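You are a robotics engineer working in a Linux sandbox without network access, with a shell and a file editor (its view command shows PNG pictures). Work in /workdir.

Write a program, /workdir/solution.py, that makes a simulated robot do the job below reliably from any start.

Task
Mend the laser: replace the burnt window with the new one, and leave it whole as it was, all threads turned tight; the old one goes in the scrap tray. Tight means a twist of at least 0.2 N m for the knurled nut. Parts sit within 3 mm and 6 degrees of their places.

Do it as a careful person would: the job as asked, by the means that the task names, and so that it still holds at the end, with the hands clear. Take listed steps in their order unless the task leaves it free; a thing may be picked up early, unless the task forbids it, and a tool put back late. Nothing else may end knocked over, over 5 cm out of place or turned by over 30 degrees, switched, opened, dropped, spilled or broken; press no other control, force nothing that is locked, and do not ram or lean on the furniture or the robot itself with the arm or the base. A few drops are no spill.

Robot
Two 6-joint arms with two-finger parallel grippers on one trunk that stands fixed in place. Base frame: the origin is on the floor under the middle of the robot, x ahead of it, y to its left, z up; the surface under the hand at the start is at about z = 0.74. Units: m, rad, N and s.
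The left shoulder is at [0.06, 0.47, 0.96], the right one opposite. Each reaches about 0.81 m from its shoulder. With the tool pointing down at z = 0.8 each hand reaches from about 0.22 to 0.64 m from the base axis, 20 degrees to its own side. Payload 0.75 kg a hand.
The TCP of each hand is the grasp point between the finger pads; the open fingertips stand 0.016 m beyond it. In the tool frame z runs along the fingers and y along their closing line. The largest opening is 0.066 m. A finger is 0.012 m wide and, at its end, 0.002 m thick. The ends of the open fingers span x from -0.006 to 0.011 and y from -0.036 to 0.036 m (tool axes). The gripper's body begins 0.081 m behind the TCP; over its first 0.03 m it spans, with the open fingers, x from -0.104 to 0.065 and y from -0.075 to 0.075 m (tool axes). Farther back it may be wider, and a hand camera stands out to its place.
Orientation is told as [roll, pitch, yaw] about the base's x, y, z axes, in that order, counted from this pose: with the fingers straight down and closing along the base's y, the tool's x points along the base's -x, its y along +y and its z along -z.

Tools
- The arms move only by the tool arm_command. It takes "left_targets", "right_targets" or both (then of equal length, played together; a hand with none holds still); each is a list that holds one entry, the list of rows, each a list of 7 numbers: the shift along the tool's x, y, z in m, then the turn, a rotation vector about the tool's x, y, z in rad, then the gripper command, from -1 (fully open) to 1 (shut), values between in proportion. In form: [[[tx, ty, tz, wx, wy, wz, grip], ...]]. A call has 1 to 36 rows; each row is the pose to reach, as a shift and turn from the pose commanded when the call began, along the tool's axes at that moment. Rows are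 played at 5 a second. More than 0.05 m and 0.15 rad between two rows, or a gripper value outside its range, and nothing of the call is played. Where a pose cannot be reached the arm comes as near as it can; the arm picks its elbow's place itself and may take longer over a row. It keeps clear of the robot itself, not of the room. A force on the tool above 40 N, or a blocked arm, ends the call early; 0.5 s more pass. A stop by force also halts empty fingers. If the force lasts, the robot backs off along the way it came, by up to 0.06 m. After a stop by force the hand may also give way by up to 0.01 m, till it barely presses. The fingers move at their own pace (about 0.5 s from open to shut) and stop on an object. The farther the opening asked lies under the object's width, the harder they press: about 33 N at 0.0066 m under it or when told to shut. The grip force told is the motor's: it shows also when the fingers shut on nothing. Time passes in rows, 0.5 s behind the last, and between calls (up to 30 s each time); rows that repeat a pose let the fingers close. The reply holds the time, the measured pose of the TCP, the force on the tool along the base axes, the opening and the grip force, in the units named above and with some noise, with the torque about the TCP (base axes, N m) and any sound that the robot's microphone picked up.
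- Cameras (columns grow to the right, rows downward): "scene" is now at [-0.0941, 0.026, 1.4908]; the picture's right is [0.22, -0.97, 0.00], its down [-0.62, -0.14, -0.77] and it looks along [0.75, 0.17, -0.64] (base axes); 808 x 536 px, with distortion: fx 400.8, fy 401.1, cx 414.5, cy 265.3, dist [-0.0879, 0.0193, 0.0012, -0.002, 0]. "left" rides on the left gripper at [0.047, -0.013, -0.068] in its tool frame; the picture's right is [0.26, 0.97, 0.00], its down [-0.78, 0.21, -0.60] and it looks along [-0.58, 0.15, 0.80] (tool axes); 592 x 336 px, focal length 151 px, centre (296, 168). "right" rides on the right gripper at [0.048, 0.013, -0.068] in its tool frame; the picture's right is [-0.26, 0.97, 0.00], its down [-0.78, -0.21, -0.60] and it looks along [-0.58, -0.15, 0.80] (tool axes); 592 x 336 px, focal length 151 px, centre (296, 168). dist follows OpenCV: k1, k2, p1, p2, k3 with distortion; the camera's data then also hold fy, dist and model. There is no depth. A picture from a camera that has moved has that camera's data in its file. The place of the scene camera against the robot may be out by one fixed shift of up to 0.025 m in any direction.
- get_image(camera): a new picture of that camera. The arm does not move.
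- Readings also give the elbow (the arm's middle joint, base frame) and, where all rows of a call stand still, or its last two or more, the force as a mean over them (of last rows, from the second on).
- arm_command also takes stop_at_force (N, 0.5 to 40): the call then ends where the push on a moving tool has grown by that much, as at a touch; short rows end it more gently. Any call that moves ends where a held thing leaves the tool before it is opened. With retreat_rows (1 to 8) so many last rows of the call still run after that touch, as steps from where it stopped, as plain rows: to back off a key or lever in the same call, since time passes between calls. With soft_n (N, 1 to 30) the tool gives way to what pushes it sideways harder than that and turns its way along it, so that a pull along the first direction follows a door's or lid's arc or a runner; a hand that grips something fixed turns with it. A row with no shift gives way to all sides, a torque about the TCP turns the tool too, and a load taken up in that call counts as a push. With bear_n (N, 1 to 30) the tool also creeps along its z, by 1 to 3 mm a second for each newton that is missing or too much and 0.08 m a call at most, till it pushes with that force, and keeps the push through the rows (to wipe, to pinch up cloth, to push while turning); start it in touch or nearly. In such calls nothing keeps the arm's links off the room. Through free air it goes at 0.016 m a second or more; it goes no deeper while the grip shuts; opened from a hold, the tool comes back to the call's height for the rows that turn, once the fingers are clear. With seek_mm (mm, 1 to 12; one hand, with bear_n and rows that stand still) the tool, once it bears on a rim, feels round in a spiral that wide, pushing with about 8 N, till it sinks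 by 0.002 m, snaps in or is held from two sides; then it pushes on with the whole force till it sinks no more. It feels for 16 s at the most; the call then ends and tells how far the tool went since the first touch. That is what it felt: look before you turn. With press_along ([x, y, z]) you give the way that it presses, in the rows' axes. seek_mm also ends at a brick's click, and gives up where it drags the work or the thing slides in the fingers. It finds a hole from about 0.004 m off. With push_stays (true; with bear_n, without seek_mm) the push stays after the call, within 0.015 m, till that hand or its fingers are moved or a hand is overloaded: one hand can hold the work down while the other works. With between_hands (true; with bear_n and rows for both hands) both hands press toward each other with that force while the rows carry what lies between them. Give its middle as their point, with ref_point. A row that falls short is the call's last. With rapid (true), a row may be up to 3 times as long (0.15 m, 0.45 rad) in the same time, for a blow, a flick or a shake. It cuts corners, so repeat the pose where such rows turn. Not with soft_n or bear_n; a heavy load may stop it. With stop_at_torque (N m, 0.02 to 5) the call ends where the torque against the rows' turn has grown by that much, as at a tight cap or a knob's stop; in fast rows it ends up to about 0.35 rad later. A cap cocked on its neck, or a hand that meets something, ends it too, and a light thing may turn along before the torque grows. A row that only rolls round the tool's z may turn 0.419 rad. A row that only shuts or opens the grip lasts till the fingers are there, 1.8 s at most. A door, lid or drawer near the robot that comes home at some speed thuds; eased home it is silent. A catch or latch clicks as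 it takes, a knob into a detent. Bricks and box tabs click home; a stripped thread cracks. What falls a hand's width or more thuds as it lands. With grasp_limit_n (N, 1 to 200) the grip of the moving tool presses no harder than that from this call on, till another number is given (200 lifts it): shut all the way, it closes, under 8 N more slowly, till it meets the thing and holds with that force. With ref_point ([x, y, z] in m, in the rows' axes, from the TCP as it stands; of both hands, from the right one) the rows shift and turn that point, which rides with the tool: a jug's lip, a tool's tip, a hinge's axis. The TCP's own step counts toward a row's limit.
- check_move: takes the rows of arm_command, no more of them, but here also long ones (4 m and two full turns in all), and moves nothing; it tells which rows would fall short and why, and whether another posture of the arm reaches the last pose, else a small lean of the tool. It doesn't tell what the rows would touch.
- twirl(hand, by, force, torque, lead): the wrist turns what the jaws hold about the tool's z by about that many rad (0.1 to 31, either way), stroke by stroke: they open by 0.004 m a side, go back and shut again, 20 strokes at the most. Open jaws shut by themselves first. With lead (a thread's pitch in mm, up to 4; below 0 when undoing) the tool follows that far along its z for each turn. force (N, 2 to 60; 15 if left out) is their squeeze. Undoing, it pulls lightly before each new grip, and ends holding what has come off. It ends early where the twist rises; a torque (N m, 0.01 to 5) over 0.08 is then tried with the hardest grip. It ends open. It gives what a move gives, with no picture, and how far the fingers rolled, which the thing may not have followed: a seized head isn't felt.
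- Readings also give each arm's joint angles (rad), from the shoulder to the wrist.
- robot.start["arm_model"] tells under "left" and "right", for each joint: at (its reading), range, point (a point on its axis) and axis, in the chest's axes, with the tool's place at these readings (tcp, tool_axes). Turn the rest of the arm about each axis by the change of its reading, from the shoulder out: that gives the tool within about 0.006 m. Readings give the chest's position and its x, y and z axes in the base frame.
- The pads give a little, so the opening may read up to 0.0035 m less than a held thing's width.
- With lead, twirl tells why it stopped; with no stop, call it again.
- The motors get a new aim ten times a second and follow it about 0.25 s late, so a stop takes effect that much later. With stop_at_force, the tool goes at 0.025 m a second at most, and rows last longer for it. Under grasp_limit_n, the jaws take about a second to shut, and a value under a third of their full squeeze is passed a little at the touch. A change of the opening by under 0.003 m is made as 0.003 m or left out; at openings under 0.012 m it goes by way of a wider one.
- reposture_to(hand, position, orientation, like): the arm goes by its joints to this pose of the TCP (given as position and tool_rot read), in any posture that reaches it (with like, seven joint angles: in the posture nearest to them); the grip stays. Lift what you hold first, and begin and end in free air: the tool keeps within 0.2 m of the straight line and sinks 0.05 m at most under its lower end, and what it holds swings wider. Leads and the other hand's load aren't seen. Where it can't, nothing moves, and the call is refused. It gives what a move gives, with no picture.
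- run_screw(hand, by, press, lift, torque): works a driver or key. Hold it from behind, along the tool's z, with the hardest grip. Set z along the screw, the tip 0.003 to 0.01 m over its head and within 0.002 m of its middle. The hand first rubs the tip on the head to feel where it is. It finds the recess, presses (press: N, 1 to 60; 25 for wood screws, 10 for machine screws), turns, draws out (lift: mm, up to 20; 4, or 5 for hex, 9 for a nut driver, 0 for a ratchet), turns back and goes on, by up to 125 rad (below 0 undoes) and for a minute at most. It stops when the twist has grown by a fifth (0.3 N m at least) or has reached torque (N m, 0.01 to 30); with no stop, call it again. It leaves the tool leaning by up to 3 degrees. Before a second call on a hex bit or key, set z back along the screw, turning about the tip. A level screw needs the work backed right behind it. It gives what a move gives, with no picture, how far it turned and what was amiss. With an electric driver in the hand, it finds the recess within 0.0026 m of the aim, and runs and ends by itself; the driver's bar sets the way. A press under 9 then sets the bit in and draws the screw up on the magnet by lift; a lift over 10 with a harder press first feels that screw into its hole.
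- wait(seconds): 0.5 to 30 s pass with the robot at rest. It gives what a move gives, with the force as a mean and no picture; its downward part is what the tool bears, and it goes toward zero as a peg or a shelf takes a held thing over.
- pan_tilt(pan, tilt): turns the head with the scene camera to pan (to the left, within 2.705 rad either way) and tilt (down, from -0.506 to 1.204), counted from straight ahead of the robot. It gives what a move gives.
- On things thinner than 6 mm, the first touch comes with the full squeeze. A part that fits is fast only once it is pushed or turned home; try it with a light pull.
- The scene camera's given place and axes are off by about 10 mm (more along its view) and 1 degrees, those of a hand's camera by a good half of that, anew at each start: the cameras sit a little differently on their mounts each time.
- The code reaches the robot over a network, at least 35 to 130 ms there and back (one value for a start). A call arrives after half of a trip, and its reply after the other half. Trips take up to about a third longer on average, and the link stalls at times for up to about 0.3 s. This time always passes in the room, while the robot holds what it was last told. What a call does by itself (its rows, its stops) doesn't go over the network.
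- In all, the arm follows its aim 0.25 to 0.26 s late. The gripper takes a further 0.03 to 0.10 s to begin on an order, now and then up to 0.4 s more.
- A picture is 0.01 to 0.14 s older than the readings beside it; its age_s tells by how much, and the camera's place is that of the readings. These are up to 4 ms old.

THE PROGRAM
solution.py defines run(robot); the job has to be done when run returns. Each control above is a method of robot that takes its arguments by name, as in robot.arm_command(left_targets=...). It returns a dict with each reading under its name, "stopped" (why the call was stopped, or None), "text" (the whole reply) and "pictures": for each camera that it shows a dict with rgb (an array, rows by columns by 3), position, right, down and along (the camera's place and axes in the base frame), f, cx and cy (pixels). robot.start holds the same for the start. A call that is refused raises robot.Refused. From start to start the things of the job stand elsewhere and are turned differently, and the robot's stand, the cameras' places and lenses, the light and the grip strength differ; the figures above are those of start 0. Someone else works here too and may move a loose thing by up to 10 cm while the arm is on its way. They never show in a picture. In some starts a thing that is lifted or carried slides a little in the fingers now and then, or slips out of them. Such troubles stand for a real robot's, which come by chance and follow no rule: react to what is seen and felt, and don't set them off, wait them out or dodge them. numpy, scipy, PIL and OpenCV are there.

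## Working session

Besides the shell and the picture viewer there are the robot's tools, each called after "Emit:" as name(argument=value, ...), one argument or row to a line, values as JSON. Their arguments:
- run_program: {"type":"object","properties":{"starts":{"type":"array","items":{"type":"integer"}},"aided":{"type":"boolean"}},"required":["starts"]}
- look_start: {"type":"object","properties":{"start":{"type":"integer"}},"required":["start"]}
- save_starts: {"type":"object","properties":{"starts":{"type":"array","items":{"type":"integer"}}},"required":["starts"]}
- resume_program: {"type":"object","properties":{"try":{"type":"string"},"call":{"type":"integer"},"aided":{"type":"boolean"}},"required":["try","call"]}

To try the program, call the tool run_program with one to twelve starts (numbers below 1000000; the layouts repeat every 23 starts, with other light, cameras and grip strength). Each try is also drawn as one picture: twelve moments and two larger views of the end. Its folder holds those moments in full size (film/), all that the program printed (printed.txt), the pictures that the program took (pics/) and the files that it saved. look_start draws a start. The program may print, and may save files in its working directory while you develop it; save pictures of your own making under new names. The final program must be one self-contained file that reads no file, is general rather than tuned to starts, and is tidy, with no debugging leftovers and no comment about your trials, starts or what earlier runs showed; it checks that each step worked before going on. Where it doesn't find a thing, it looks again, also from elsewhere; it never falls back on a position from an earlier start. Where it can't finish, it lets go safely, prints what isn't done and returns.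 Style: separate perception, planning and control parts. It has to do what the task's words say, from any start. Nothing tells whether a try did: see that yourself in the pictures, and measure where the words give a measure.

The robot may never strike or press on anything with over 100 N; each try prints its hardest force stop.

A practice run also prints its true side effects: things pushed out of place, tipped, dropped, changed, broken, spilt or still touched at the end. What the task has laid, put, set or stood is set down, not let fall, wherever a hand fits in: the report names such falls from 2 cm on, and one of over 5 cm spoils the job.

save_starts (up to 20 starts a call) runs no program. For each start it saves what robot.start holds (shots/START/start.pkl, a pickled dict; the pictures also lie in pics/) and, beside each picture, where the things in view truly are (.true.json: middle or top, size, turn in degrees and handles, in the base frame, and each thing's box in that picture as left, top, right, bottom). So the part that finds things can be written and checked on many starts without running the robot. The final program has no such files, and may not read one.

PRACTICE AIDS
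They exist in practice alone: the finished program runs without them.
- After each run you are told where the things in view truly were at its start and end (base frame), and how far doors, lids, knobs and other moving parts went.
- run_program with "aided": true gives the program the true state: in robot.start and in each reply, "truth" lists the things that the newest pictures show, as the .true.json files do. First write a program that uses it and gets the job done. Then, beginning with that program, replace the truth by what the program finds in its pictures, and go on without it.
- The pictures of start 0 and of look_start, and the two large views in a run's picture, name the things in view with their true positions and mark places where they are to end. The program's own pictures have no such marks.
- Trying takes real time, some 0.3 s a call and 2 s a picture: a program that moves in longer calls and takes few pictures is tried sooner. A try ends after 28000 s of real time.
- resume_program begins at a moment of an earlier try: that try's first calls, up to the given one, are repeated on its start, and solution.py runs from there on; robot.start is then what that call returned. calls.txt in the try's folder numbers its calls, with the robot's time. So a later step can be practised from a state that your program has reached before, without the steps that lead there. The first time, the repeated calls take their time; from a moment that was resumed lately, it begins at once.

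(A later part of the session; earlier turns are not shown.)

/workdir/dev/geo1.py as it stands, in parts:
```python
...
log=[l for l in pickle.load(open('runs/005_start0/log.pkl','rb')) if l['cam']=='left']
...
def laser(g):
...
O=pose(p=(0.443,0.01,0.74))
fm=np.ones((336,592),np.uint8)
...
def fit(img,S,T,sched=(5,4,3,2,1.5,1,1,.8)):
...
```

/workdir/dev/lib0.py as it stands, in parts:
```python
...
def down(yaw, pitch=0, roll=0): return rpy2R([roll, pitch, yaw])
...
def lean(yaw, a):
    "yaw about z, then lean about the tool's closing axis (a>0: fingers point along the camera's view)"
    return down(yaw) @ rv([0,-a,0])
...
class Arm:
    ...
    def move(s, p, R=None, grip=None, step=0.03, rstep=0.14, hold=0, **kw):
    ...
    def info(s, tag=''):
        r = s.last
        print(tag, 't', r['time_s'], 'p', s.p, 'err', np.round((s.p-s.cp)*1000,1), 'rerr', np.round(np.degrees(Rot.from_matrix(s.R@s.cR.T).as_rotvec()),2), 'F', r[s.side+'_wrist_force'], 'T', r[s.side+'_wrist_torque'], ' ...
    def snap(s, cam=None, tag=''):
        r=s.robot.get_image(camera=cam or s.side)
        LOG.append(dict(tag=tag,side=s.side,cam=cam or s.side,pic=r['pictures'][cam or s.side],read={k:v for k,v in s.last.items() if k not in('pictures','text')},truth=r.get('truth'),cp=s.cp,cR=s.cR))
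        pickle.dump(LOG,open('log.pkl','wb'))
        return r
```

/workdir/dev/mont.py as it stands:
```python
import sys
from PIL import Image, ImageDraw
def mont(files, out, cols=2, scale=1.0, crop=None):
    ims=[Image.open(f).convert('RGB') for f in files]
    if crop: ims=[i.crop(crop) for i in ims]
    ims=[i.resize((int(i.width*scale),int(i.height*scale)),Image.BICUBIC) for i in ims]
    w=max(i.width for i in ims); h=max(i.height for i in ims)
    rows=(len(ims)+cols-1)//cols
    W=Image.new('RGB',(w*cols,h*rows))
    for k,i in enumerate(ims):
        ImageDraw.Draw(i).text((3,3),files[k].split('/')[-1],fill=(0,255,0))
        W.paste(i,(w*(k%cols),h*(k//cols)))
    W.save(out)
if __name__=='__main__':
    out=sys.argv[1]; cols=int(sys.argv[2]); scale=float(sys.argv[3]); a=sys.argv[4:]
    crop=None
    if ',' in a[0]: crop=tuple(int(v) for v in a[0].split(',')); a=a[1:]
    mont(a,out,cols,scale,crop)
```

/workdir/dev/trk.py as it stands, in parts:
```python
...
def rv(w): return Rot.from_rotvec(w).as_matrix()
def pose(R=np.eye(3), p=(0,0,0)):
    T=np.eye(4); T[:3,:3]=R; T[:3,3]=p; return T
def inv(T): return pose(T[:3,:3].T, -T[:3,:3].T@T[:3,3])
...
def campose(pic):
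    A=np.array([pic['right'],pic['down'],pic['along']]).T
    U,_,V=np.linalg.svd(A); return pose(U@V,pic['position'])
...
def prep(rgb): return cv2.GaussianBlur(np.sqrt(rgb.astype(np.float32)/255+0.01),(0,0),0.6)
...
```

```bash
cd /workdir; cat > dev/exp2.py <<'EOF'
def run(robot):
    L, Rr = Arm(robot,'left'), Arm(robot,'right')
    c=np.array([t['centre'] for t in robot.start['truth'] if t['name']=='copper nozzle'][0]); c[2]=0
    h=np.pi/2
    for A,sg in ((L,1),(Rr,-1)):
        A.move([0.30,sg*0.30,1.0], down(0))
    for A,sg in ((L,1),(Rr,-1)):
        A.move([0.32,sg*0.25,0.86], down(0,0.25),hold=1)
        for g in (-1,-0.3,0.3,0.9):
            A.move(A.cp,grip=g,hold=3); A.info('open'); A.snap(tag='finger')
        A.move([0.32,sg*0.25,0.94], down(0),grip=-1)
        for p,R in [([-.04,sg*0.06,0.93],down(0)),([0,sg*0.07,0.93],down(-sg*h)),([0,sg*0.07,0.91],down(-sg*2.3)),([0,sg*0.03,0.92],lean(-sg*h,0.3))]:
            if A.move(c+p,R,hold=1): A.info(A.side); A.snap(tag='laser')
        A.move([0.30,sg*0.30,1.0], down(0))
EOF
cat dev/lib0.py dev/exp2.py > solution.py
```

```text
(no output)
```

Emit:
run_program(
  starts=[0,1,2,3,7,12],
  aided=true,
)

```text
start 0: the program ran to its end; ended at 50 s after 40 calls; force stops 0; side effects: none; picture: runs/006_start0/film.png
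truly, at the start (base frame, m): new window middle [0.55, -0.143, 0.746], turned 44.0 degrees; air jet block middle [0.443, 0.01, 0.84], turned -90.0 degrees; copper nozzle middle [0.443, 0.01, 0.865], turned -90.0 degrees; knurled nut middle [0.443, 0.058, 0.868], turned -90.0 degrees; knurled nut middle [0.443, -0.038, 0.868], turned -90.0 degrees; burnt window middle [0.443, 0.01, 0.826], turned -90.0 degrees; scrap tray top [0.448, 0.28, 0.744], turned -90.0 degrees; clean pad middle [0.428, -0.24, 0.742], turned -90.0 degrees; scrap tray middle [0.448, 0.28, 0.755], turned -90.0 degrees
truly, at the end (base frame, m): new window middle [0.55, -0.143, 0.746], turned 44.0 degrees; air jet block middle [0.443, 0.01, 0.84], turned -90.0 degrees; copper nozzle middle [0.443, 0.01, 0.865], turned -90.0 degrees; knurled nut middle [0.443, 0.058, 0.868], turned -90.0 degrees; knurled nut middle [0.443, -0.038, 0.868], turned -90.0 degrees; burnt window middle [0.443, 0.01, 0.826], turned -90.0 degrees; scrap tray top [0.448, 0.28, 0.744], turned -90.0 degrees; clean pad middle [0.428, -0.24, 0.742], turned -90.0 degrees; scrap tray middle [0.448, 0.28, 0.755], turned -90.0 degrees
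 0.24] F [-3.9, 3.7, 2.7] T [0.1, 0.24, 0.01] w 0.0042 gf 0.0 q [0.618, 0.269, 0.0, 1.934, 0.166, 1.143, 0.536] None
left t 16.2 p [0.403  0.0717 0.9338] err [0.  1.7 3.8] rerr [-0.29  0.12 -0.17] F [-12.6, 15.4, -3.4] T [-0.26, -0.13, -0.05] w 0.0657 gf 0.0 q [0.857, 0.639, 0.0, 1.038, 0.005, 1.461, 0.852] None
left t 19.6 p [0.4416 0.0794 0.9333] err [-1.4 -0.6  3.3] rerr [-0.23  0.29  0.39] F [-16.2, 16.2, -4.1] T [-0.24, -0.13, 0.05] w 0.0657 gf 0.1 q [0.794, 0.742, 0.0, 0.857, 0.007, 1.546, -0.77] None
left t 21.7 p [0.4438 0.0779 0.9173] err [ 0.8 -2.1  7.3] rerr [-0.72 -0.2   0.06] F [2.0, -2.3, 4.6] T [0.1, 0.26, 0.01] w 0.0657 gf 0.1 q [0.794, 0.745, 0.0, 0.901, 0.007, 1.484, -1.506] None
left t 23.9 p [0.442  0.0396 0.9007] err [ -1.   -0.4 -19.3] rerr [ 1.2   1.54 -0.36] F [17.0, -18.0, -1.1] T [0.18, 0.08, -0.08] w 0.0657 gf 0.1 q [0.77, 0.728, 0.0, 1.016, 0.232, 1.23, -0.864] None
open t 30.5 p [ 0.3192 -0.252   0.8636] err [-0.8 -2.   3.6] rerr [ 0.33 -0.4  -0.26] F [-6.6, -6.4, 3.0] T [-0.24, 0.29, 0.09] w 0.0661 gf 0.1 q [0.614, 0.258, 0.0, 1.946, 0.159, 1.14, 0.536] None
open t 32.3 p [ 0.3197 -0.2511  0.8635] err [-0.3 -1.1  3.5] rerr [ 0.39 -0.29 -0.33] F [-7.7, -6.7, 0.9] T [0.03, -0.15, 0.01] w 0.0429 gf 0.1 q [0.614, 0.26, 0.0, 1.943, 0.162, 1.14, 0.536] None
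open t 34.0 p [ 0.3202 -0.2507  0.8633] err [ 0.2 -0.7  3.3] rerr [ 0.5  -0.34  0.1 ] F [-5.9, -4.8, 1.2] T [-0.01, -0.18, 0.0] w 0.0232 gf 0.1 q [0.614, 0.264, 0.0, 1.939, 0.162, 1.14, 0.529] None
open t 35.8 p [ 0.3203 -0.2502  0.8634] err [ 0.3 -0.2  3.4] rerr [ 0.56 -0.34  0.09] F [-4.8, -3.9, 1.4] T [-0.07, -0.04, 0.02] w 0.0042 gf 0.0 q [0.614, 0.264, 0.0, 1.939, 0.164, 1.141, 0.527] None
right t 39.6 p [ 0.4032 -0.0518  0.9341] err [ 0.2 -1.8  4.1] rerr [ 0.29 -0.23  0.  ] F [-12.9, -16.5, -3.4] T [0.33, -0.18, 0.03] w 0.0661 gf 0.1 q [0.883, 0.705, 0.0, 0.918, 0.002, 1.511, 0.883] None
right t 43.0 p [ 0.4414 -0.0587  0.9338] err [-1.6  1.3  3.8] rerr [ 0.17 -0.11  0.01] F [-6.1, -5.4, 0.8] T [-0.13, 0.21, -0.02] w 0.0661 gf 0.1 q [0.822, 0.824, 0.0, 0.702, 0.0, 1.613, -0.749] None
right t 45.1 p [ 0.4438 -0.0588  0.9179] err [0.8 1.2 7.9] rerr [ 0.39 -0.35 -0.06] F [2.9, 3.8, 5.8] T [-0.39, 0.22, -0.05] w 0.0661 gf 0.0 q [0.819, 0.824, 0.0, 0.756, 0.0, 1.553, -1.48] None
right t 47.3 p [ 0.4419 -0.0206  0.9021] err [ -1.1  -0.6 -17.9] rerr [-1.55  1.27  0.27] F [16.4, 16.4, 0.0] T [-0.33, 0.2, 0.16] w 0.0661 gf 0.0 q [0.798, 0.791, 0.0, 0.895, 0.213, 1.283, -0.819] None

start 1: the program ran to its end; ended at 50 s after 40 calls; force stops 0; side effects: none; picture: runs/006_start1/film.png
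truly, at the start (base frame, m): new window middle [0.503, -0.221, 0.75], turned -97.0 degrees; air jet block middle [0.443, 0.01, 0.84], turned -90.0 degrees; copper nozzle middle [0.443, 0.01, 0.865], turned -90.0 degrees; knurled nut middle [0.443, 0.058, 0.868], turned -90.0 degrees; knurled nut middle [0.443, -0.038, 0.868], turned -90.0 degrees; burnt window middle [0.443, 0.01, 0.826], turned -90.0 degrees; scrap tray top [0.448, 0.28, 0.744], turned -90.0 degrees; clean pad middle [0.451, -0.198, 0.742], turned -79.0 degrees; scrap tray middle [0.448, 0.28, 0.755], turned -90.0 degrees
truly, at the end (base frame, m): new window middle [0.503, -0.221, 0.75], turned -97.0 degrees; air jet block middle [0.443, 0.01, 0.84], turned -90.0 degrees; copper nozzle middle [0.443, 0.01, 0.865], turned -90.0 degrees; knurled nut middle [0.443, 0.058, 0.868], turned -90.0 degrees; knurled nut middle [0.443, -0.038, 0.868], turned -90.0 degrees; burnt window middle [0.443, 0.01, 0.826], turned -90.0 degrees; scrap tray top [0.448, 0.28, 0.744], turned -90.0 degrees; scrap tray middle [0.448, 0.28, 0.755], turned -90.0 degrees; clean pad middle [0.451, -0.198, 0.742], turned -79.0 degrees
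0.34 -0.05] F [-7.8, 5.4, 2.1] T [0.05, -0.05, -0.02] w 0.0041 gf 0.1 q [0.616, 0.264, 0.0, 1.939, 0.162, 1.141, 0.529] None
left t 15.9 p [0.4034 0.0712 0.9335] err [0.4 1.2 3.5] rerr [-0.52 -0.23 -0.12] F [-12.7, 15.0, -2.9] T [-0.34, -0.19, -0.02] w 0.066 gf 0.1 q [0.859, 0.637, 0.0, 1.042, 0.003, 1.456, 0.855] None
left t 19.2 p [0.4422 0.079  0.9337] err [-0.8 -1.   3.7] rerr [-0.17 -0.11  0.1 ] F [-15.8, 15.9, -3.8] T [-0.18, -0.31, 0.05] w 0.066 gf 0.0 q [0.796, 0.74, 0.0, 0.859, 0.002, 1.541, -0.773] None
left t 21.4 p [0.4437 0.0777 0.9174] err [ 0.7 -2.3  7.4] rerr [-0.51 -0.39  0.  ] F [1.0, -0.3, 3.9] T [0.31, 0.17, 0.06] w 0.066 gf 0.0 q [0.796, 0.745, 0.0, 0.901, 0.0, 1.484, -1.504] None
left t 23.5 p [0.442  0.0399 0.8994] err [ -1.   -0.1 -20.6] rerr [ 1.43  1.26 -0.56] F [16.8, -16.8, -0.7] T [0.32, 0.18, -0.13] w 0.066 gf 0.0 q [0.771, 0.728, 0.0, 1.021, 0.225, 1.225, -0.866] None
open t 30.0 p [ 0.3173 -0.2515  0.8627] err [-2.7 -1.5  2.7] rerr [ 0.39 -0.11 -0.21] F [-9.0, -6.1, 1.8] T [-0.15, 0.15, 0.04] w 0.066 gf 0.1 q [0.616, 0.258, 0.0, 1.95, 0.164, 1.14, 0.534] None
open t 31.8 p [ 0.3183 -0.2508  0.8621] err [-1.7 -0.8  2.1] rerr [ 0.39 -0.11 -0.21] F [-8.9, -6.9, 0.4] T [0.11, -0.15, -0.03] w 0.043 gf 0.1 q [0.616, 0.262, 0.0, 1.944, 0.164, 1.14, 0.534] None
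open t 33.5 p [ 0.3187 -0.2505  0.8623] err [-1.3 -0.5  2.3] rerr [ 0.39 -0.23 -0.1 ] F [-7.2, -5.8, -0.1] T [0.12, -0.22, -0.06] w 0.023 gf 0.0 q [0.616, 0.264, 0.0, 1.943, 0.164, 1.14, 0.534] None
open t 35.2 p [ 0.319  -0.2504  0.8626] err [-1.  -0.4  2.6] rerr [ 0.44 -0.23 -0.11] F [-8.1, -5.7, -0.4] T [0.15, -0.24, -0.04] w 0.0041 gf 0.0 q [0.616, 0.264, 0.0, 1.943, 0.164, 1.14, 0.534] None
right t 39.0 p [ 0.4039 -0.0526  0.933 ] err [ 0.9 -2.6  3. ] rerr [ 0.29 -0.23 -0.23] F [-14.8, -19.3, -4.6] T [0.31, -0.15, -0.01] w 0.066 gf 0.2 q [0.881, 0.707, 0.0, 0.92, 0.002, 1.51, 0.885] None
right t 42.3 p [ 0.4417 -0.0598  0.9328] err [-1.3  0.2  2.8] rerr [ 0.11  0.17 -0.22] F [-7.9, -7.4, -0.1] T [-0.18, 0.09, -0.03] w 0.066 gf 0.1 q [0.82, 0.826, 0.0, 0.702, 0.003, 1.616, -0.747] None
right t 44.5 p [ 0.4432 -0.0587  0.9146] err [0.2 1.3 4.6] rerr [ 0.28 -0.14 -0.4 ] F [6.9, 7.1, 5.0] T [-0.24, 0.21, -0.06] w 0.066 gf 0.1 q [0.82, 0.827, 0.0, 0.761, 0.0, 1.548, -1.475] None
right t 46.6 p [ 0.4423 -0.0197  0.9024] err [ -0.7   0.3 -17.6] rerr [-1.49  1.15  0.35] F [16.9, 18.7, 0.4] T [-0.3, 0.19, 0.1] w 0.066 gf 0.0 q [0.798, 0.792, 0.0, 0.89, 0.213, 1.283, -0.819] None

start 2: the program ran to its end; ended at 50 s after 40 calls; force stops 0; side effects: none; picture: runs/006_start2/film.png
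truly, at the start (base frame, m): new window middle [0.322, -0.173, 0.75], turned 57.0 degrees; air jet block middle [0.443, 0.01, 0.84], turned -90.0 degrees; copper nozzle middle [0.443, 0.01, 0.865], turned -90.0 degrees; knurled nut middle [0.443, 0.058, 0.868], turned -90.0 degrees; knurled nut middle [0.443, -0.038, 0.868], turned -90.0 degrees; burnt window middle [0.443, 0.01, 0.826], turned -90.0 degrees; scrap tray top [0.448, 0.28, 0.744], turned -90.0 degrees; clean pad middle [0.318, -0.115, 0.742], turned -92.0 degrees; scrap tray middle [0.448, 0.28, 0.755], turned -90.0 degrees
truly, at the end (base frame, m): new window middle [0.322, -0.173, 0.75], turned 57.0 degrees; air jet block middle [0.443, 0.01, 0.84], turned -90.0 degrees; copper nozzle middle [0.443, 0.01, 0.865], turned -90.0 degrees; knurled nut middle [0.443, 0.058, 0.868], turned -90.0 degrees; knurled nut middle [0.443, -0.038, 0.868], turned -90.0 degrees; burnt window middle [0.443, 0.01, 0.826], turned -90.0 degrees; scrap tray top [0.448, 0.28, 0.744], turned -90.0 degrees; scrap tray middle [0.448, 0.28, 0.755], turned -90.0 degrees; clean pad middle [0.318, -0.115, 0.742], turned -92.0 degrees
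] F [-5.6, 3.9, 2.2] T [0.04, 0.12, -0.01] w 0.0038 gf 0.0 q [0.621, 0.264, 0.0, 1.934, 0.161, 1.148, 0.538] None
left t 16.1 p [0.4028 0.0735 0.9337] err [-0.2  3.5  3.7] rerr [-0.29 -0.11 -0.17] F [-14.6, 16.1, -4.9] T [-0.29, -0.21, -0.04] w 0.0659 gf 0.2 q [0.857, 0.634, 0.0, 1.049, 0.002, 1.456, 0.852] None
left t 19.5 p [0.4415 0.0792 0.9339] err [-1.5 -0.8  3.9] rerr [0.  0.  0.1] F [-17.8, 17.5, -5.1] T [-0.29, -0.2, 0.05] w 0.0659 gf 0.1 q [0.798, 0.74, 0.0, 0.857, 0.0, 1.545, -0.773] None
left t 21.6 p [0.4435 0.0783 0.9157] err [ 0.5 -1.7  5.7] rerr [-0.51 -0.39  0.06] F [2.6, -2.8, 4.7] T [0.29, 0.22, 0.03] w 0.0659 gf 0.0 q [0.796, 0.745, 0.0, 0.908, 0.0, 1.478, -1.504] None
left t 23.7 p [0.4421 0.0401 0.903 ] err [ -0.9   0.1 -17. ] rerr [ 1.49  1.15 -0.64] F [15.9, -16.8, -0.1] T [0.26, 0.17, -0.07] w 0.0659 gf 0.0 q [0.771, 0.724, 0.0, 1.014, 0.223, 1.236, -0.864] None
open t 30.4 p [ 0.3188 -0.2511  0.8625] err [-1.2 -1.1  2.5] rerr [ 0.17  0.06 -0.27] F [-7.9, -5.8, 2.6] T [-0.16, 0.15, 0.02] w 0.0659 gf 0.1 q [0.614, 0.265, 0.0, 1.941, 0.162, 1.145, 0.536] None
open t 32.1 p [ 0.3192 -0.2501  0.8624] err [-0.8 -0.1  2.4] rerr [ 0.5  -0.11 -0.13] F [-6.9, -5.5, 1.8] T [-0.01, -0.09, 0.02] w 0.0429 gf 0.0 q [0.616, 0.267, 0.0, 1.939, 0.164, 1.141, 0.532] None
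open t 33.9 p [ 0.3193 -0.2497  0.8625] err [-0.7  0.3  2.5] rerr [ 0.5  -0.   -0.13] F [-5.3, -3.5, 1.3] T [-0.04, 0.04, 0.03] w 0.023 gf 0.0 q [0.616, 0.267, 0.0, 1.937, 0.166, 1.141, 0.532] None
open t 35.7 p [ 0.3193 -0.2491  0.8625] err [-0.7  0.9  2.5] rerr [ 0.67 -0.   -0.17] F [-6.1, -3.5, 3.5] T [-0.19, 0.16, 0.01] w 0.0038 gf 0.2 q [0.616, 0.267, 0.0, 1.937, 0.169, 1.141, 0.531] None
right t 39.4 p [ 0.4028 -0.0511  0.9321] err [-0.2 -1.1  2.1] rerr [ 0.23  0.23 -0.  ] F [-12.9, -16.8, -3.6] T [0.11, -0.03, 0.02] w 0.0656 gf 0.0 q [0.883, 0.714, 0.0, 0.909, 0.007, 1.517, 0.881] None
right t 42.8 p [ 0.4409 -0.0585  0.9329] err [-2.1  1.5  2.9] rerr [0.29 0.   0.01] F [-18.7, -18.4, -4.9] T [0.25, -0.14, -0.02] w 0.0656 gf 0.0 q [0.822, 0.822, 0.0, 0.71, 0.003, 1.607, -0.749] None
right t 45.0 p [ 0.4426 -0.0581  0.9139] err [-0.4  1.9  3.9] rerr [ 0.4  -0.02 -0.  ] F [3.3, 2.5, 4.2] T [-0.17, 0.12, -0.02] w 0.0656 gf 0.0 q [0.82, 0.827, 0.0, 0.761, 0.003, 1.546, -1.48] None
right t 47.1 p [ 0.4416 -0.0203  0.9021] err [ -1.4  -0.3 -17.9] rerr [-1.38  1.54  0.47] F [15.8, 17.0, -0.2] T [-0.2, 0.1, 0.06] w 0.0656 gf 0.1 q [0.796, 0.792, 0.0, 0.894, 0.222, 1.285, -0.824] None

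start 3: the program ran to its end; ended at 49 s after 40 calls; force stops 0; side effects: none; picture: runs/006_start3/film.png
truly, at the start (base frame, m): new window middle [0.496, -0.105, 0.746], turned 8.0 degrees; air jet block middle [0.443, 0.01, 0.84], turned -90.0 degrees; copper nozzle middle [0.443, 0.01, 0.865], turned -90.0 degrees; knurled nut middle [0.443, 0.058, 0.868], turned -90.0 degrees; knurled nut middle [0.443, -0.038, 0.868], turned -90.0 degrees; burnt window middle [0.443, 0.01, 0.826], turned -90.0 degrees; scrap tray top [0.448, 0.28, 0.744], turned -90.0 degrees; clean pad middle [0.428, -0.24, 0.742], turned -90.0 degrees; scrap tray middle [0.448, 0.28, 0.755], turned -90.0 degrees
truly, at the end (base frame, m): new window middle [0.496, -0.105, 0.746], turned 8.0 degrees; air jet block middle [0.443, 0.01, 0.84], turned -90.0 degrees; copper nozzle middle [0.443, 0.01, 0.865], turned -90.0 degrees; knurled nut middle [0.443, 0.058, 0.868], turned -90.0 degrees; knurled nut middle [0.443, -0.038, 0.868], turned -90.0 degrees; burnt window middle [0.443, 0.01, 0.826], turned -90.0 degrees; scrap tray top [0.448, 0.28, 0.744], turned -90.0 degrees; scrap tray middle [0.448, 0.28, 0.755], turned -90.0 degrees; clean pad middle [0.428, -0.24, 0.742], turned -90.0 degrees
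 F [-4.6, 4.0, 1.3] T [-0.05, 0.06, 0.03] w 0.004 gf 0.0 q [0.616, 0.264, 0.0, 1.941, 0.164, 1.141, 0.532] None
left t 15.8 p [0.4025 0.0716 0.9328] err [-0.5  1.6  2.8] rerr [-0.11  0.4  -0.11] F [-13.3, 16.4, -4.6] T [-0.24, -0.07, -0.01] w 0.0659 gf 0.2 q [0.857, 0.644, 0.0, 1.033, 0.007, 1.468, 0.855] None
left t 19.1 p [0.4418 0.0794 0.9317] err [-1.2 -0.6  1.7] rerr [-0.    0.29  0.1 ] F [-17.6, 17.9, -5.0] T [-0.14, -0.25, 0.02] w 0.0659 gf 0.1 q [0.796, 0.745, 0.0, 0.855, 0.003, 1.546, -0.775] None
left t 21.1 p [0.4431 0.0781 0.9162] err [ 0.1 -1.9  6.2] rerr [-0.59 -0.24  0.4 ] F [5.2, -5.9, 5.1] T [0.18, 0.22, 0.04] w 0.0659 gf 0.1 q [0.794, 0.744, 0.0, 0.911, 0.003, 1.477, -1.499] None
left t 23.1 p [0.4425 0.0396 0.9032] err [ -0.5  -0.4 -16.8] rerr [ 1.09  1.32 -0.52] F [19.3, -17.6, 0.5] T [0.24, 0.12, -0.12] w 0.0659 gf 0.0 q [0.77, 0.726, 0.0, 1.012, 0.23, 1.232, -0.866] None
open t 29.5 p [ 0.3181 -0.2502  0.8623] err [-1.9 -0.2  2.3] rerr [ 0.5   0.17 -0.3 ] F [-8.5, -5.2, 1.2] T [-0.19, 0.16, 0.06] w 0.0659 gf 0.0 q [0.616, 0.265, 0.0, 1.943, 0.168, 1.141, 0.534] None
open t 31.1 p [ 0.3186 -0.2495  0.862 ] err [-1.4  0.5  2. ] rerr [ 0.67 -0.   -0.17] F [-4.1, -3.7, 2.3] T [-0.14, 0.22, 0.04] w 0.043 gf 0.1 q [0.616, 0.265, 0.0, 1.943, 0.168, 1.138, 0.531] None
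open t 32.8 p [ 0.3191 -0.2493  0.8627] err [-0.9  0.7  2.7] rerr [ 0.44 -0.   -0.11] F [-5.1, -4.6, 1.7] T [0.11, -0.02, -0.05] w 0.023 gf 0.1 q [0.618, 0.267, 0.0, 1.937, 0.166, 1.143, 0.534] None
open t 34.4 p [ 0.3191 -0.2489  0.8628] err [-0.9  1.1  2.8] rerr [ 0.56 -0.   -0.26] F [-5.2, -4.0, 1.7] T [-0.08, -0.06, 0.01] w 0.004 gf 0.1 q [0.618, 0.267, 0.0, 1.937, 0.168, 1.143, 0.532] None
right t 38.0 p [ 0.4026 -0.0502  0.9329] err [-0.4 -0.2  2.9] rerr [ 0.4   0.29 -0.12] F [-13.0, -17.3, -3.9] T [0.24, -0.11, 0.04] w 0.0659 gf 0.0 q [0.883, 0.716, 0.0, 0.906, 0.01, 1.518, 0.883] None
right t 41.2 p [ 0.4418 -0.0589  0.9318] err [-1.2  1.1  1.8] rerr [0.29 0.29 0.01] F [-17.7, -18.8, -4.9] T [0.13, -0.28, -0.03] w 0.0659 gf 0.0 q [0.82, 0.829, 0.0, 0.7, 0.007, 1.614, -0.752] None
right t 43.3 p [ 0.4433 -0.058   0.9167] err [0.3 2.  6.7] rerr [ 0.57 -0.03 -0.4 ] F [3.3, 4.0, 5.0] T [-0.29, 0.14, -0.04] w 0.0659 gf 0.1 q [0.82, 0.827, 0.0, 0.754, 0.005, 1.553, -1.475] None
right t 45.3 p [ 0.4426 -0.0204  0.902 ] err [ -0.4  -0.4 -18. ] rerr [-1.49  1.27  0.27] F [19.8, 18.4, 0.3] T [-0.24, 0.1, 0.1] w 0.0659 gf 0.0 q [0.796, 0.792, 0.0, 0.892, 0.216, 1.283, -0.822] None

start 7: the program ran to its end; ended at 49 s after 40 calls; force stops 0; side effects: none; picture: runs/006_start7/film.png
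truly, at the start (base frame, m): new window middle [0.509, -0.223, 0.75], turned -152.0 degrees; air jet block middle [0.443, 0.01, 0.84], turned -90.0 degrees; copper nozzle middle [0.443, 0.01, 0.865], turned -90.0 degrees; knurled nut middle [0.443, 0.058, 0.868], turned -90.0 degrees; knurled nut middle [0.443, -0.038, 0.868], turned -90.0 degrees; burnt window middle [0.443, 0.01, 0.826], turned -90.0 degrees; scrap tray top [0.448, 0.28, 0.744], turned -90.0 degrees; scrap tray middle [0.448, 0.28, 0.755], turned -90.0 degrees; clean pad middle [0.523, -0.177, 0.742], turned -89.0 degrees
truly, at the end (base frame, m): new window middle [0.509, -0.223, 0.75], turned -152.0 degrees; air jet block middle [0.443, 0.01, 0.84], turned -90.0 degrees; copper nozzle middle [0.443, 0.01, 0.865], turned -90.0 degrees; knurled nut middle [0.443, 0.058, 0.868], turned -90.0 degrees; knurled nut middle [0.443, -0.038, 0.868], turned -90.0 degrees; burnt window middle [0.443, 0.01, 0.826], turned -90.0 degrees; scrap tray top [0.448, 0.28, 0.744], turned -90.0 degrees; scrap tray middle [0.448, 0.28, 0.755], turned -90.0 degrees; clean pad middle [0.523, -0.177, 0.742], turned -89.0 degrees
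0.16] F [-8.2, 5.6, 0.4] T [-0.09, -0.18, 0.04] w 0.004 gf 0.0 q [0.618, 0.274, 0.0, 1.923, 0.166, 1.152, 0.536] None
left t 15.6 p [0.4008 0.0701 0.9306] err [-2.2  0.1  0.6] rerr [-0.11  0.11  0.11] F [-14.8, 16.9, -3.7] T [-0.3, -0.19, -0.03] w 0.0656 gf 0.0 q [0.864, 0.642, 0.0, 1.044, 0.003, 1.456, 0.864] None
left t 18.9 p [0.4415 0.0786 0.9319] err [-1.5 -1.4  1.9] rerr [0.11 0.29 0.22] F [-18.7, 18.5, -5.1] T [-0.3, -0.21, 0.04] w 0.0656 gf 0.1 q [0.798, 0.747, 0.0, 0.85, 0.002, 1.55, -0.771] None
left t 20.9 p [0.4435 0.0775 0.9168] err [ 0.5 -2.5  6.8] rerr [-0.47 -0.27  0.17] F [4.4, -4.8, 6.1] T [0.25, 0.26, 0.05] w 0.0656 gf 0.1 q [0.796, 0.749, 0.0, 0.899, 0.002, 1.485, -1.503] None
left t 23.0 p [0.4415 0.04   0.9034] err [ -1.5   0.  -16.6] rerr [ 1.26  1.32 -0.46] F [18.2, -18.2, 1.0] T [0.29, 0.16, -0.12] w 0.0656 gf 0.2 q [0.771, 0.723, 0.0, 1.018, 0.227, 1.234, -0.864] None
open t 29.5 p [ 0.3188 -0.2529  0.8627] err [-1.2 -2.9  2.7] rerr [ 0.28 -0.34  0.04] F [-6.0, -4.6, 2.7] T [-0.16, 0.1, 0.07] w 0.066 gf 0.0 q [0.613, 0.26, 0.0, 1.948, 0.159, 1.14, 0.531] None
open t 31.2 p [ 0.3189 -0.2525  0.8625] err [-1.1 -2.5  2.5] rerr [ 0.28 -0.23  0.04] F [-6.6, -5.2, 1.6] T [0.0, -0.06, 0.01] w 0.0432 gf 0.1 q [0.614, 0.262, 0.0, 1.946, 0.161, 1.14, 0.531] None
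open t 32.9 p [ 0.319  -0.252   0.8625] err [-1.  -2.   2.5] rerr [ 0.39 -0.23 -0.1 ] F [-5.7, -4.7, 1.9] T [-0.04, -0.1, 0.01] w 0.0232 gf 0.0 q [0.614, 0.262, 0.0, 1.944, 0.161, 1.14, 0.531] None
open t 34.6 p [ 0.3191 -0.2517  0.8626] err [-0.9 -1.7  2.6] rerr [ 0.39 -0.23 -0.1 ] F [-5.7, -3.9, 2.3] T [-0.05, -0.08, 0.02] w 0.004 gf 0.1 q [0.614, 0.262, 0.0, 1.944, 0.162, 1.14, 0.531] None
right t 38.3 p [ 0.4047 -0.0502  0.9325] err [ 1.7 -0.2  2.5] rerr [ 0.46 -0.11  0.12] F [-12.2, -16.0, -3.8] T [0.25, -0.11, 0.03] w 0.0652 gf 0.1 q [0.881, 0.717, 0.0, 0.902, 0.003, 1.515, 0.88] None
right t 41.6 p [ 0.4413 -0.0587  0.9337] err [-1.7  1.3  3.7] rerr [ 0.4  -0.11 -0.1 ] F [-16.0, -17.7, -4.4] T [0.28, -0.17, -0.06] w 0.0652 gf 0.1 q [0.822, 0.82, 0.0, 0.709, 0.002, 1.607, -0.747] None
right t 43.7 p [ 0.4433 -0.0589  0.9121] err [0.3 1.1 2.1] rerr [ 0.2  -0.05 -0.11] F [6.0, 5.9, 3.8] T [-0.17, 0.24, -0.02] w 0.0652 gf 0.1 q [0.82, 0.829, 0.0, 0.764, 0.002, 1.545, -1.48] None
right t 45.8 p [ 0.4415 -0.0199  0.9014] err [ -1.5   0.1 -18.6] rerr [-1.49  1.32  0.4 ] F [17.3, 18.4, 0.4] T [-0.27, 0.12, 0.11] w 0.0652 gf 0.0 q [0.798, 0.791, 0.0, 0.895, 0.216, 1.281, -0.822] None

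start 12: the program ran to its end; ended at 50 s after 40 calls; force stops 0; side effects: none; picture: runs/006_start12/film.png
truly, at the start (base frame, m): new window middle [0.542, -0.178, 0.75], turned -111.0 degrees; air jet block middle [0.443, 0.01, 0.84], turned -90.0 degrees; copper nozzle middle [0.443, 0.01, 0.865], turned -90.0 degrees; knurled nut middle [0.443, 0.058, 0.868], turned -90.0 degrees; knurled nut middle [0.443, -0.038, 0.868], turned -90.0 degrees; burnt window middle [0.443, 0.01, 0.826], turned -90.0 degrees; scrap tray top [0.448, 0.28, 0.744], turned -90.0 degrees; scrap tray middle [0.448, 0.28, 0.755], turned -90.0 degrees
truly, at the end (base frame, m): new window middle [0.542, -0.178, 0.75], turned -111.0 degrees; air jet block middle [0.443, 0.01, 0.84], turned -90.0 degrees; copper nozzle middle [0.443, 0.01, 0.865], turned -90.0 degrees; knurled nut middle [0.443, 0.058, 0.868], turned -90.0 degrees; knurled nut middle [0.443, -0.038, 0.868], turned -90.0 degrees; burnt window middle [0.443, 0.01, 0.826], turned -90.0 degrees; scrap tray top [0.448, 0.28, 0.744], turned -90.0 degrees; scrap tray middle [0.448, 0.28, 0.755], turned -90.0 degrees; clean pad middle [0.533, -0.239, 0.742], turned -77.0 degrees
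rr [-0.5  -0.23  0.01] F [-5.1, 2.5, 2.0] T [0.05, 0.0, -0.01] w 0.004 gf 0.0 q [0.62, 0.265, 0.0, 1.936, 0.162, 1.143, 0.534] None
left t 16.3 p [0.403  0.0711 0.9326] err [0.  1.1 2.6] rerr [-0.4  -0.    0.29] F [-12.5, 15.6, -3.7] T [-0.29, -0.19, -0.05] w 0.066 gf 0.0 q [0.859, 0.641, 0.0, 1.04, 0.005, 1.457, 0.864] None
left t 19.5 p [0.4422 0.0799 0.933 ] err [-0.8 -0.1  3. ] rerr [-0.29 -0.23  0.1 ] F [-15.4, 13.4, -2.8] T [-0.12, -0.05, 0.06] w 0.066 gf 0.1 q [0.796, 0.735, 0.0, 0.869, 0.0, 1.532, -0.775] None
left t 21.6 p [0.4438 0.0789 0.9177] err [ 0.8 -1.1  7.7] rerr [-0.43 -0.31  0.4 ] F [2.1, -2.4, 5.7] T [0.29, 0.23, 0.03] w 0.066 gf 0.1 q [0.794, 0.745, 0.0, 0.901, 0.002, 1.487, -1.499] None
left t 23.7 p [0.4414 0.0405 0.9035] err [ -1.6   0.5 -16.5] rerr [ 1.38  1.37 -0.53] F [16.4, -15.7, 0.1] T [0.3, 0.16, -0.1] w 0.066 gf 0.0 q [0.771, 0.723, 0.0, 1.016, 0.225, 1.236, -0.862] None
open t 30.3 p [ 0.3192 -0.2497  0.8631] err [-0.8  0.3  3.1] rerr [ 0.28  0.11 -0.36] F [-7.8, -6.3, 2.2] T [-0.19, 0.2, 0.03] w 0.066 gf 0.1 q [0.616, 0.267, 0.0, 1.934, 0.166, 1.148, 0.538] None
open t 32.0 p [ 0.3195 -0.2492  0.8626] err [-0.5  0.8  2.6] rerr [ 0.28  0.17 -0.07] F [-7.0, -5.6, 0.9] T [0.03, -0.02, -0.06] w 0.0429 gf 0.0 q [0.618, 0.271, 0.0, 1.932, 0.166, 1.148, 0.532] None
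open t 33.6 p [ 0.3198 -0.2489  0.8627] err [-0.2  1.1  2.7] rerr [ 0.39  0.17 -0.1 ] F [-6.5, -5.0, 2.2] T [0.0, -0.06, 0.02] w 0.0231 gf 0.1 q [0.618, 0.271, 0.0, 1.93, 0.166, 1.148, 0.532] None
open t 35.3 p [ 0.32   -0.2487  0.8628] err [0.  1.3 2.8] rerr [0.39 0.11 0.01] F [-6.9, -4.6, 1.8] T [0.01, -0.05, 0.03] w 0.004 gf 0.1 q [0.618, 0.271, 0.0, 1.93, 0.166, 1.148, 0.532] None
right t 39.0 p [ 0.4026 -0.0505  0.9333] err [-0.4 -0.5  3.3] rerr [0.29 0.11 0.11] F [-13.2, -17.0, -3.8] T [0.25, -0.11, 0.03] w 0.066 gf 0.1 q [0.883, 0.716, 0.0, 0.904, 0.005, 1.52, 0.881] None
right t 42.3 p [ 0.4419 -0.0588  0.9334] err [-1.1  1.2  3.4] rerr [ 0.29  0.17 -0.22] F [-16.8, -18.3, -4.5] T [0.2, -0.14, -0.03] w 0.066 gf 0.1 q [0.82, 0.827, 0.0, 0.696, 0.007, 1.616, -0.749] None
right t 44.3 p [ 0.4438 -0.0579  0.9163] err [0.8 2.1 6.3] rerr [ 0.4  -0.19 -0.17] F [-1.4, -0.8, 3.6] T [-0.23, 0.23, 0.0] w 0.066 gf 0.1 q [0.82, 0.833, 0.0, 0.745, 0.003, 1.559, -1.477] None
right t 46.4 p [ 0.4419 -0.02    0.8992] err [ -1.1  -0.  -20.8] rerr [-1.6   1.38  0.19] F [15.8, 15.0, -0.4] T [-0.23, 0.09, 0.06] w 0.066 gf 0.0 q [0.798, 0.794, 0.0, 0.897, 0.215, 1.276, -0.819] None
```

```bash
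cd /workdir; cat > dev/geo3.py <<'EOF'
import sys; sys.path.insert(0,'/workdir/dev')
from geo1 import *
import geo1
g,_=pickle.load(open('dev/g.pkl','rb')); S=laser(g); fm0=geo1.fm.copy(); fm0=cv2.erode(fm0,np.ones((9,9)))
res={}
for s in (0,1,2,3,7,12):
    for k,l in enumerate(pickle.load(open(f'runs/006_start{s}/log.pkl','rb'))):
        if l['tag']!='laser': continue
        geo1.fm=fm0 if l['side']=='left' else fm0[:,::-1]
        img=prep(l['pic']['rgb']); C=campose(l['pic']); T0=inv(C)@O; best=None
        for a in (-.08,-.04,0,.04,.08):
            for b in (-.08,-.04,0,.04,.08):
                r=fit(img,S,pose(rv([a,b,0]))@T0,(3,2,1.5,1))
                if best is None or r[1]>best[1]: best=r
        best=fit(img,S,best[0],(1,.8,.8)); Ct=O@inv(best[0]); res[s,k]=Ct
        print(s,l['side'],round(best[1],2),np.degrees(Rot.from_matrix(Ct[:3,:3]@C[:3,:3].T).as_rotvec()),(Ct-C)[:3,3]*1000)
pickle.dump(res,open('dev/cams6.pkl','wb'))
EOF
python3 dev/geo3.py;  python3 dev/mont.py pics/b.png 2 1.6 $(ls runs/006_start3/pics/*left.png | sed -n '2,5p')
```

```text
0 left 0.82 [ 0.84 -0.02 -0.64] [-2.25 -1.14  2.08]
0 left 0.86 [ 0.52 -0.25 -0.44] [-0.47  5.35  3.18]
0 left 0.81 [ 0.48 -0.1  -0.53] [2.88 5.36 3.19]
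0 left 0.82 [ 0.7  -0.26 -0.55] [-0.48  5.22  1.8 ]
0 right 0.76 [ 0.77 -1.78 -2.03] [-0.4   3.69 -2.79]
0 right 0.75 [ 0.88 -2.04 -1.97] [-2.52 10.87 -2.86]
0 right 0.76 [ 1.13 -2.24 -2.24] [-7.85 10.7  -1.6 ]
0 right 0.68 [ 1.01 -1.77 -2.39] [-2.99 10.34 -1.39]
1 left 0.74 [-0.45 -0.64 -1.54] [ 1.62 -3.27 -5.04]
1 left 0.77 [-0.27 -0.11 -1.48] [-3.2  -6.39 -5.4 ]
1 left 0.76 [-0.08  0.06 -1.6 ] [-5.45 -4.36 -5.42]
1 left 0.7 [-0.4  -0.42 -1.56] [-2.85 -7.84 -4.68]
1 right 0.82 [ 0.36  1.5  -0.38] [ 2.25  2.66 -7.02]
1 right 0.81 [ 0.59  0.92 -0.14] [-3.25 -2.   -8.44]
1 right 0.82 [ 0.92  0.96 -0.36] [-2.33 -5.85 -9.35]
1 right 0.75 [ 0.68  0.83 -0.58] [-3.07  0.44 -7.45]
2 left 0.8 [-2.57  2.25 -2.85] [-2.46  5.61 12.42]
2 left 0.84 [-3.24  1.54 -3.18] [4.34 7.2  7.56]
2 left 0.8 [-3.49  1.37 -3.02] [4.41 3.48 6.5 ]
2 left 0.84 [-3.54  0.27 -2.37] [5.35 8.23 7.66]
2 right 0.8 [-0.58  0.83  0.1 ] [ 3.13 -0.97  6.15]
2 right 0.83 [-1.22  0.51  0.01] [ 1.51 -0.29  7.15]
2 right 0.87 [-1.05  0.28  0.01] [ 1.3  -0.77  6.11]
2 right 0.76 [-1.14  0.6   0.36] [ 2.61 -2.02  6.1 ]
3 left 0.72 [-0.51 -3.86 -0.57] [-5.85 -4.3   4.69]
3 left 0.76 [-0.52 -3.66 -0.48] [ -3.45 -10.05   6.84]
3 left 0.74 [-0.5  -3.49 -0.6 ] [ -5.79 -12.5    9.05]
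3 left 0.73 [-0.46 -3.72 -0.07] [-3.73 -7.3   6.67]
3 right 0.81 [ 2.31 -0.7  -2.62] [-5.07  3.33 -0.03]
3 right 0.79 [ 1.8  -0.48 -2.68] [-3.32  0.19 -1.28]
3 right 0.83 [ 1.59 -0.52 -2.75] [-1.96  0.41 -0.85]
3 right 0.72 [ 1.75  0.06 -2.87] [-2.78  0.81 -0.73]
7 left 0.8 [-1.6   3.81  4.51] [ 12.69   2.16 -13.6 ]
7 left 0.84 [-2.03  3.94  4.35] [ -2.03  -1.21 -16.84]
7 left 0.81 [-1.95  4.07  4.4 ] [ -7.09   4.3  -18.65]
7 left 0.48 [1.71 4.17 3.81] [-1.47 -9.06 -1.89]
7 right 0.8 [-4.38 -2.59 -0.89] [-0.27  5.84 -2.72]
7 right 0.77 [-4.42 -2.53 -1.33] [-3.56  4.94  3.6 ]
7 right 0.79 [-4.2  -2.61 -1.28] [-3.78  3.34  5.03]
7 right 0.71 [-4.41 -2.05 -0.42] [-3.93  3.5   0.3 ]
12 left 0.85 [ 1.67 -1.12 -0.27] [-9.84 -1.79 14.9 ]
12 left 0.87 [ 1.94 -0.51 -0.01] [-0.76  8.77 17.99]
12 left 0.85 [ 2.13 -0.56 -0.02] [ 5.42  7.2  17.83]
12 left 0.84 [ 2.16 -0.29 -0.69] [-0.11 13.05 13.48]
12 right 0.76 [ 0.87  0.42 -3.59] [3.29 3.47 9.21]
12 right 0.74 [ 1.04  0.24 -3.59] [-5.31  5.27  7.94]
12 right 0.77 [ 1.11  0.27 -3.87] [-8.79  1.39  7.41]
12 right 0.68 [ 1.03  0.89 -3.77] [-5.42  3.04  9.37]
```

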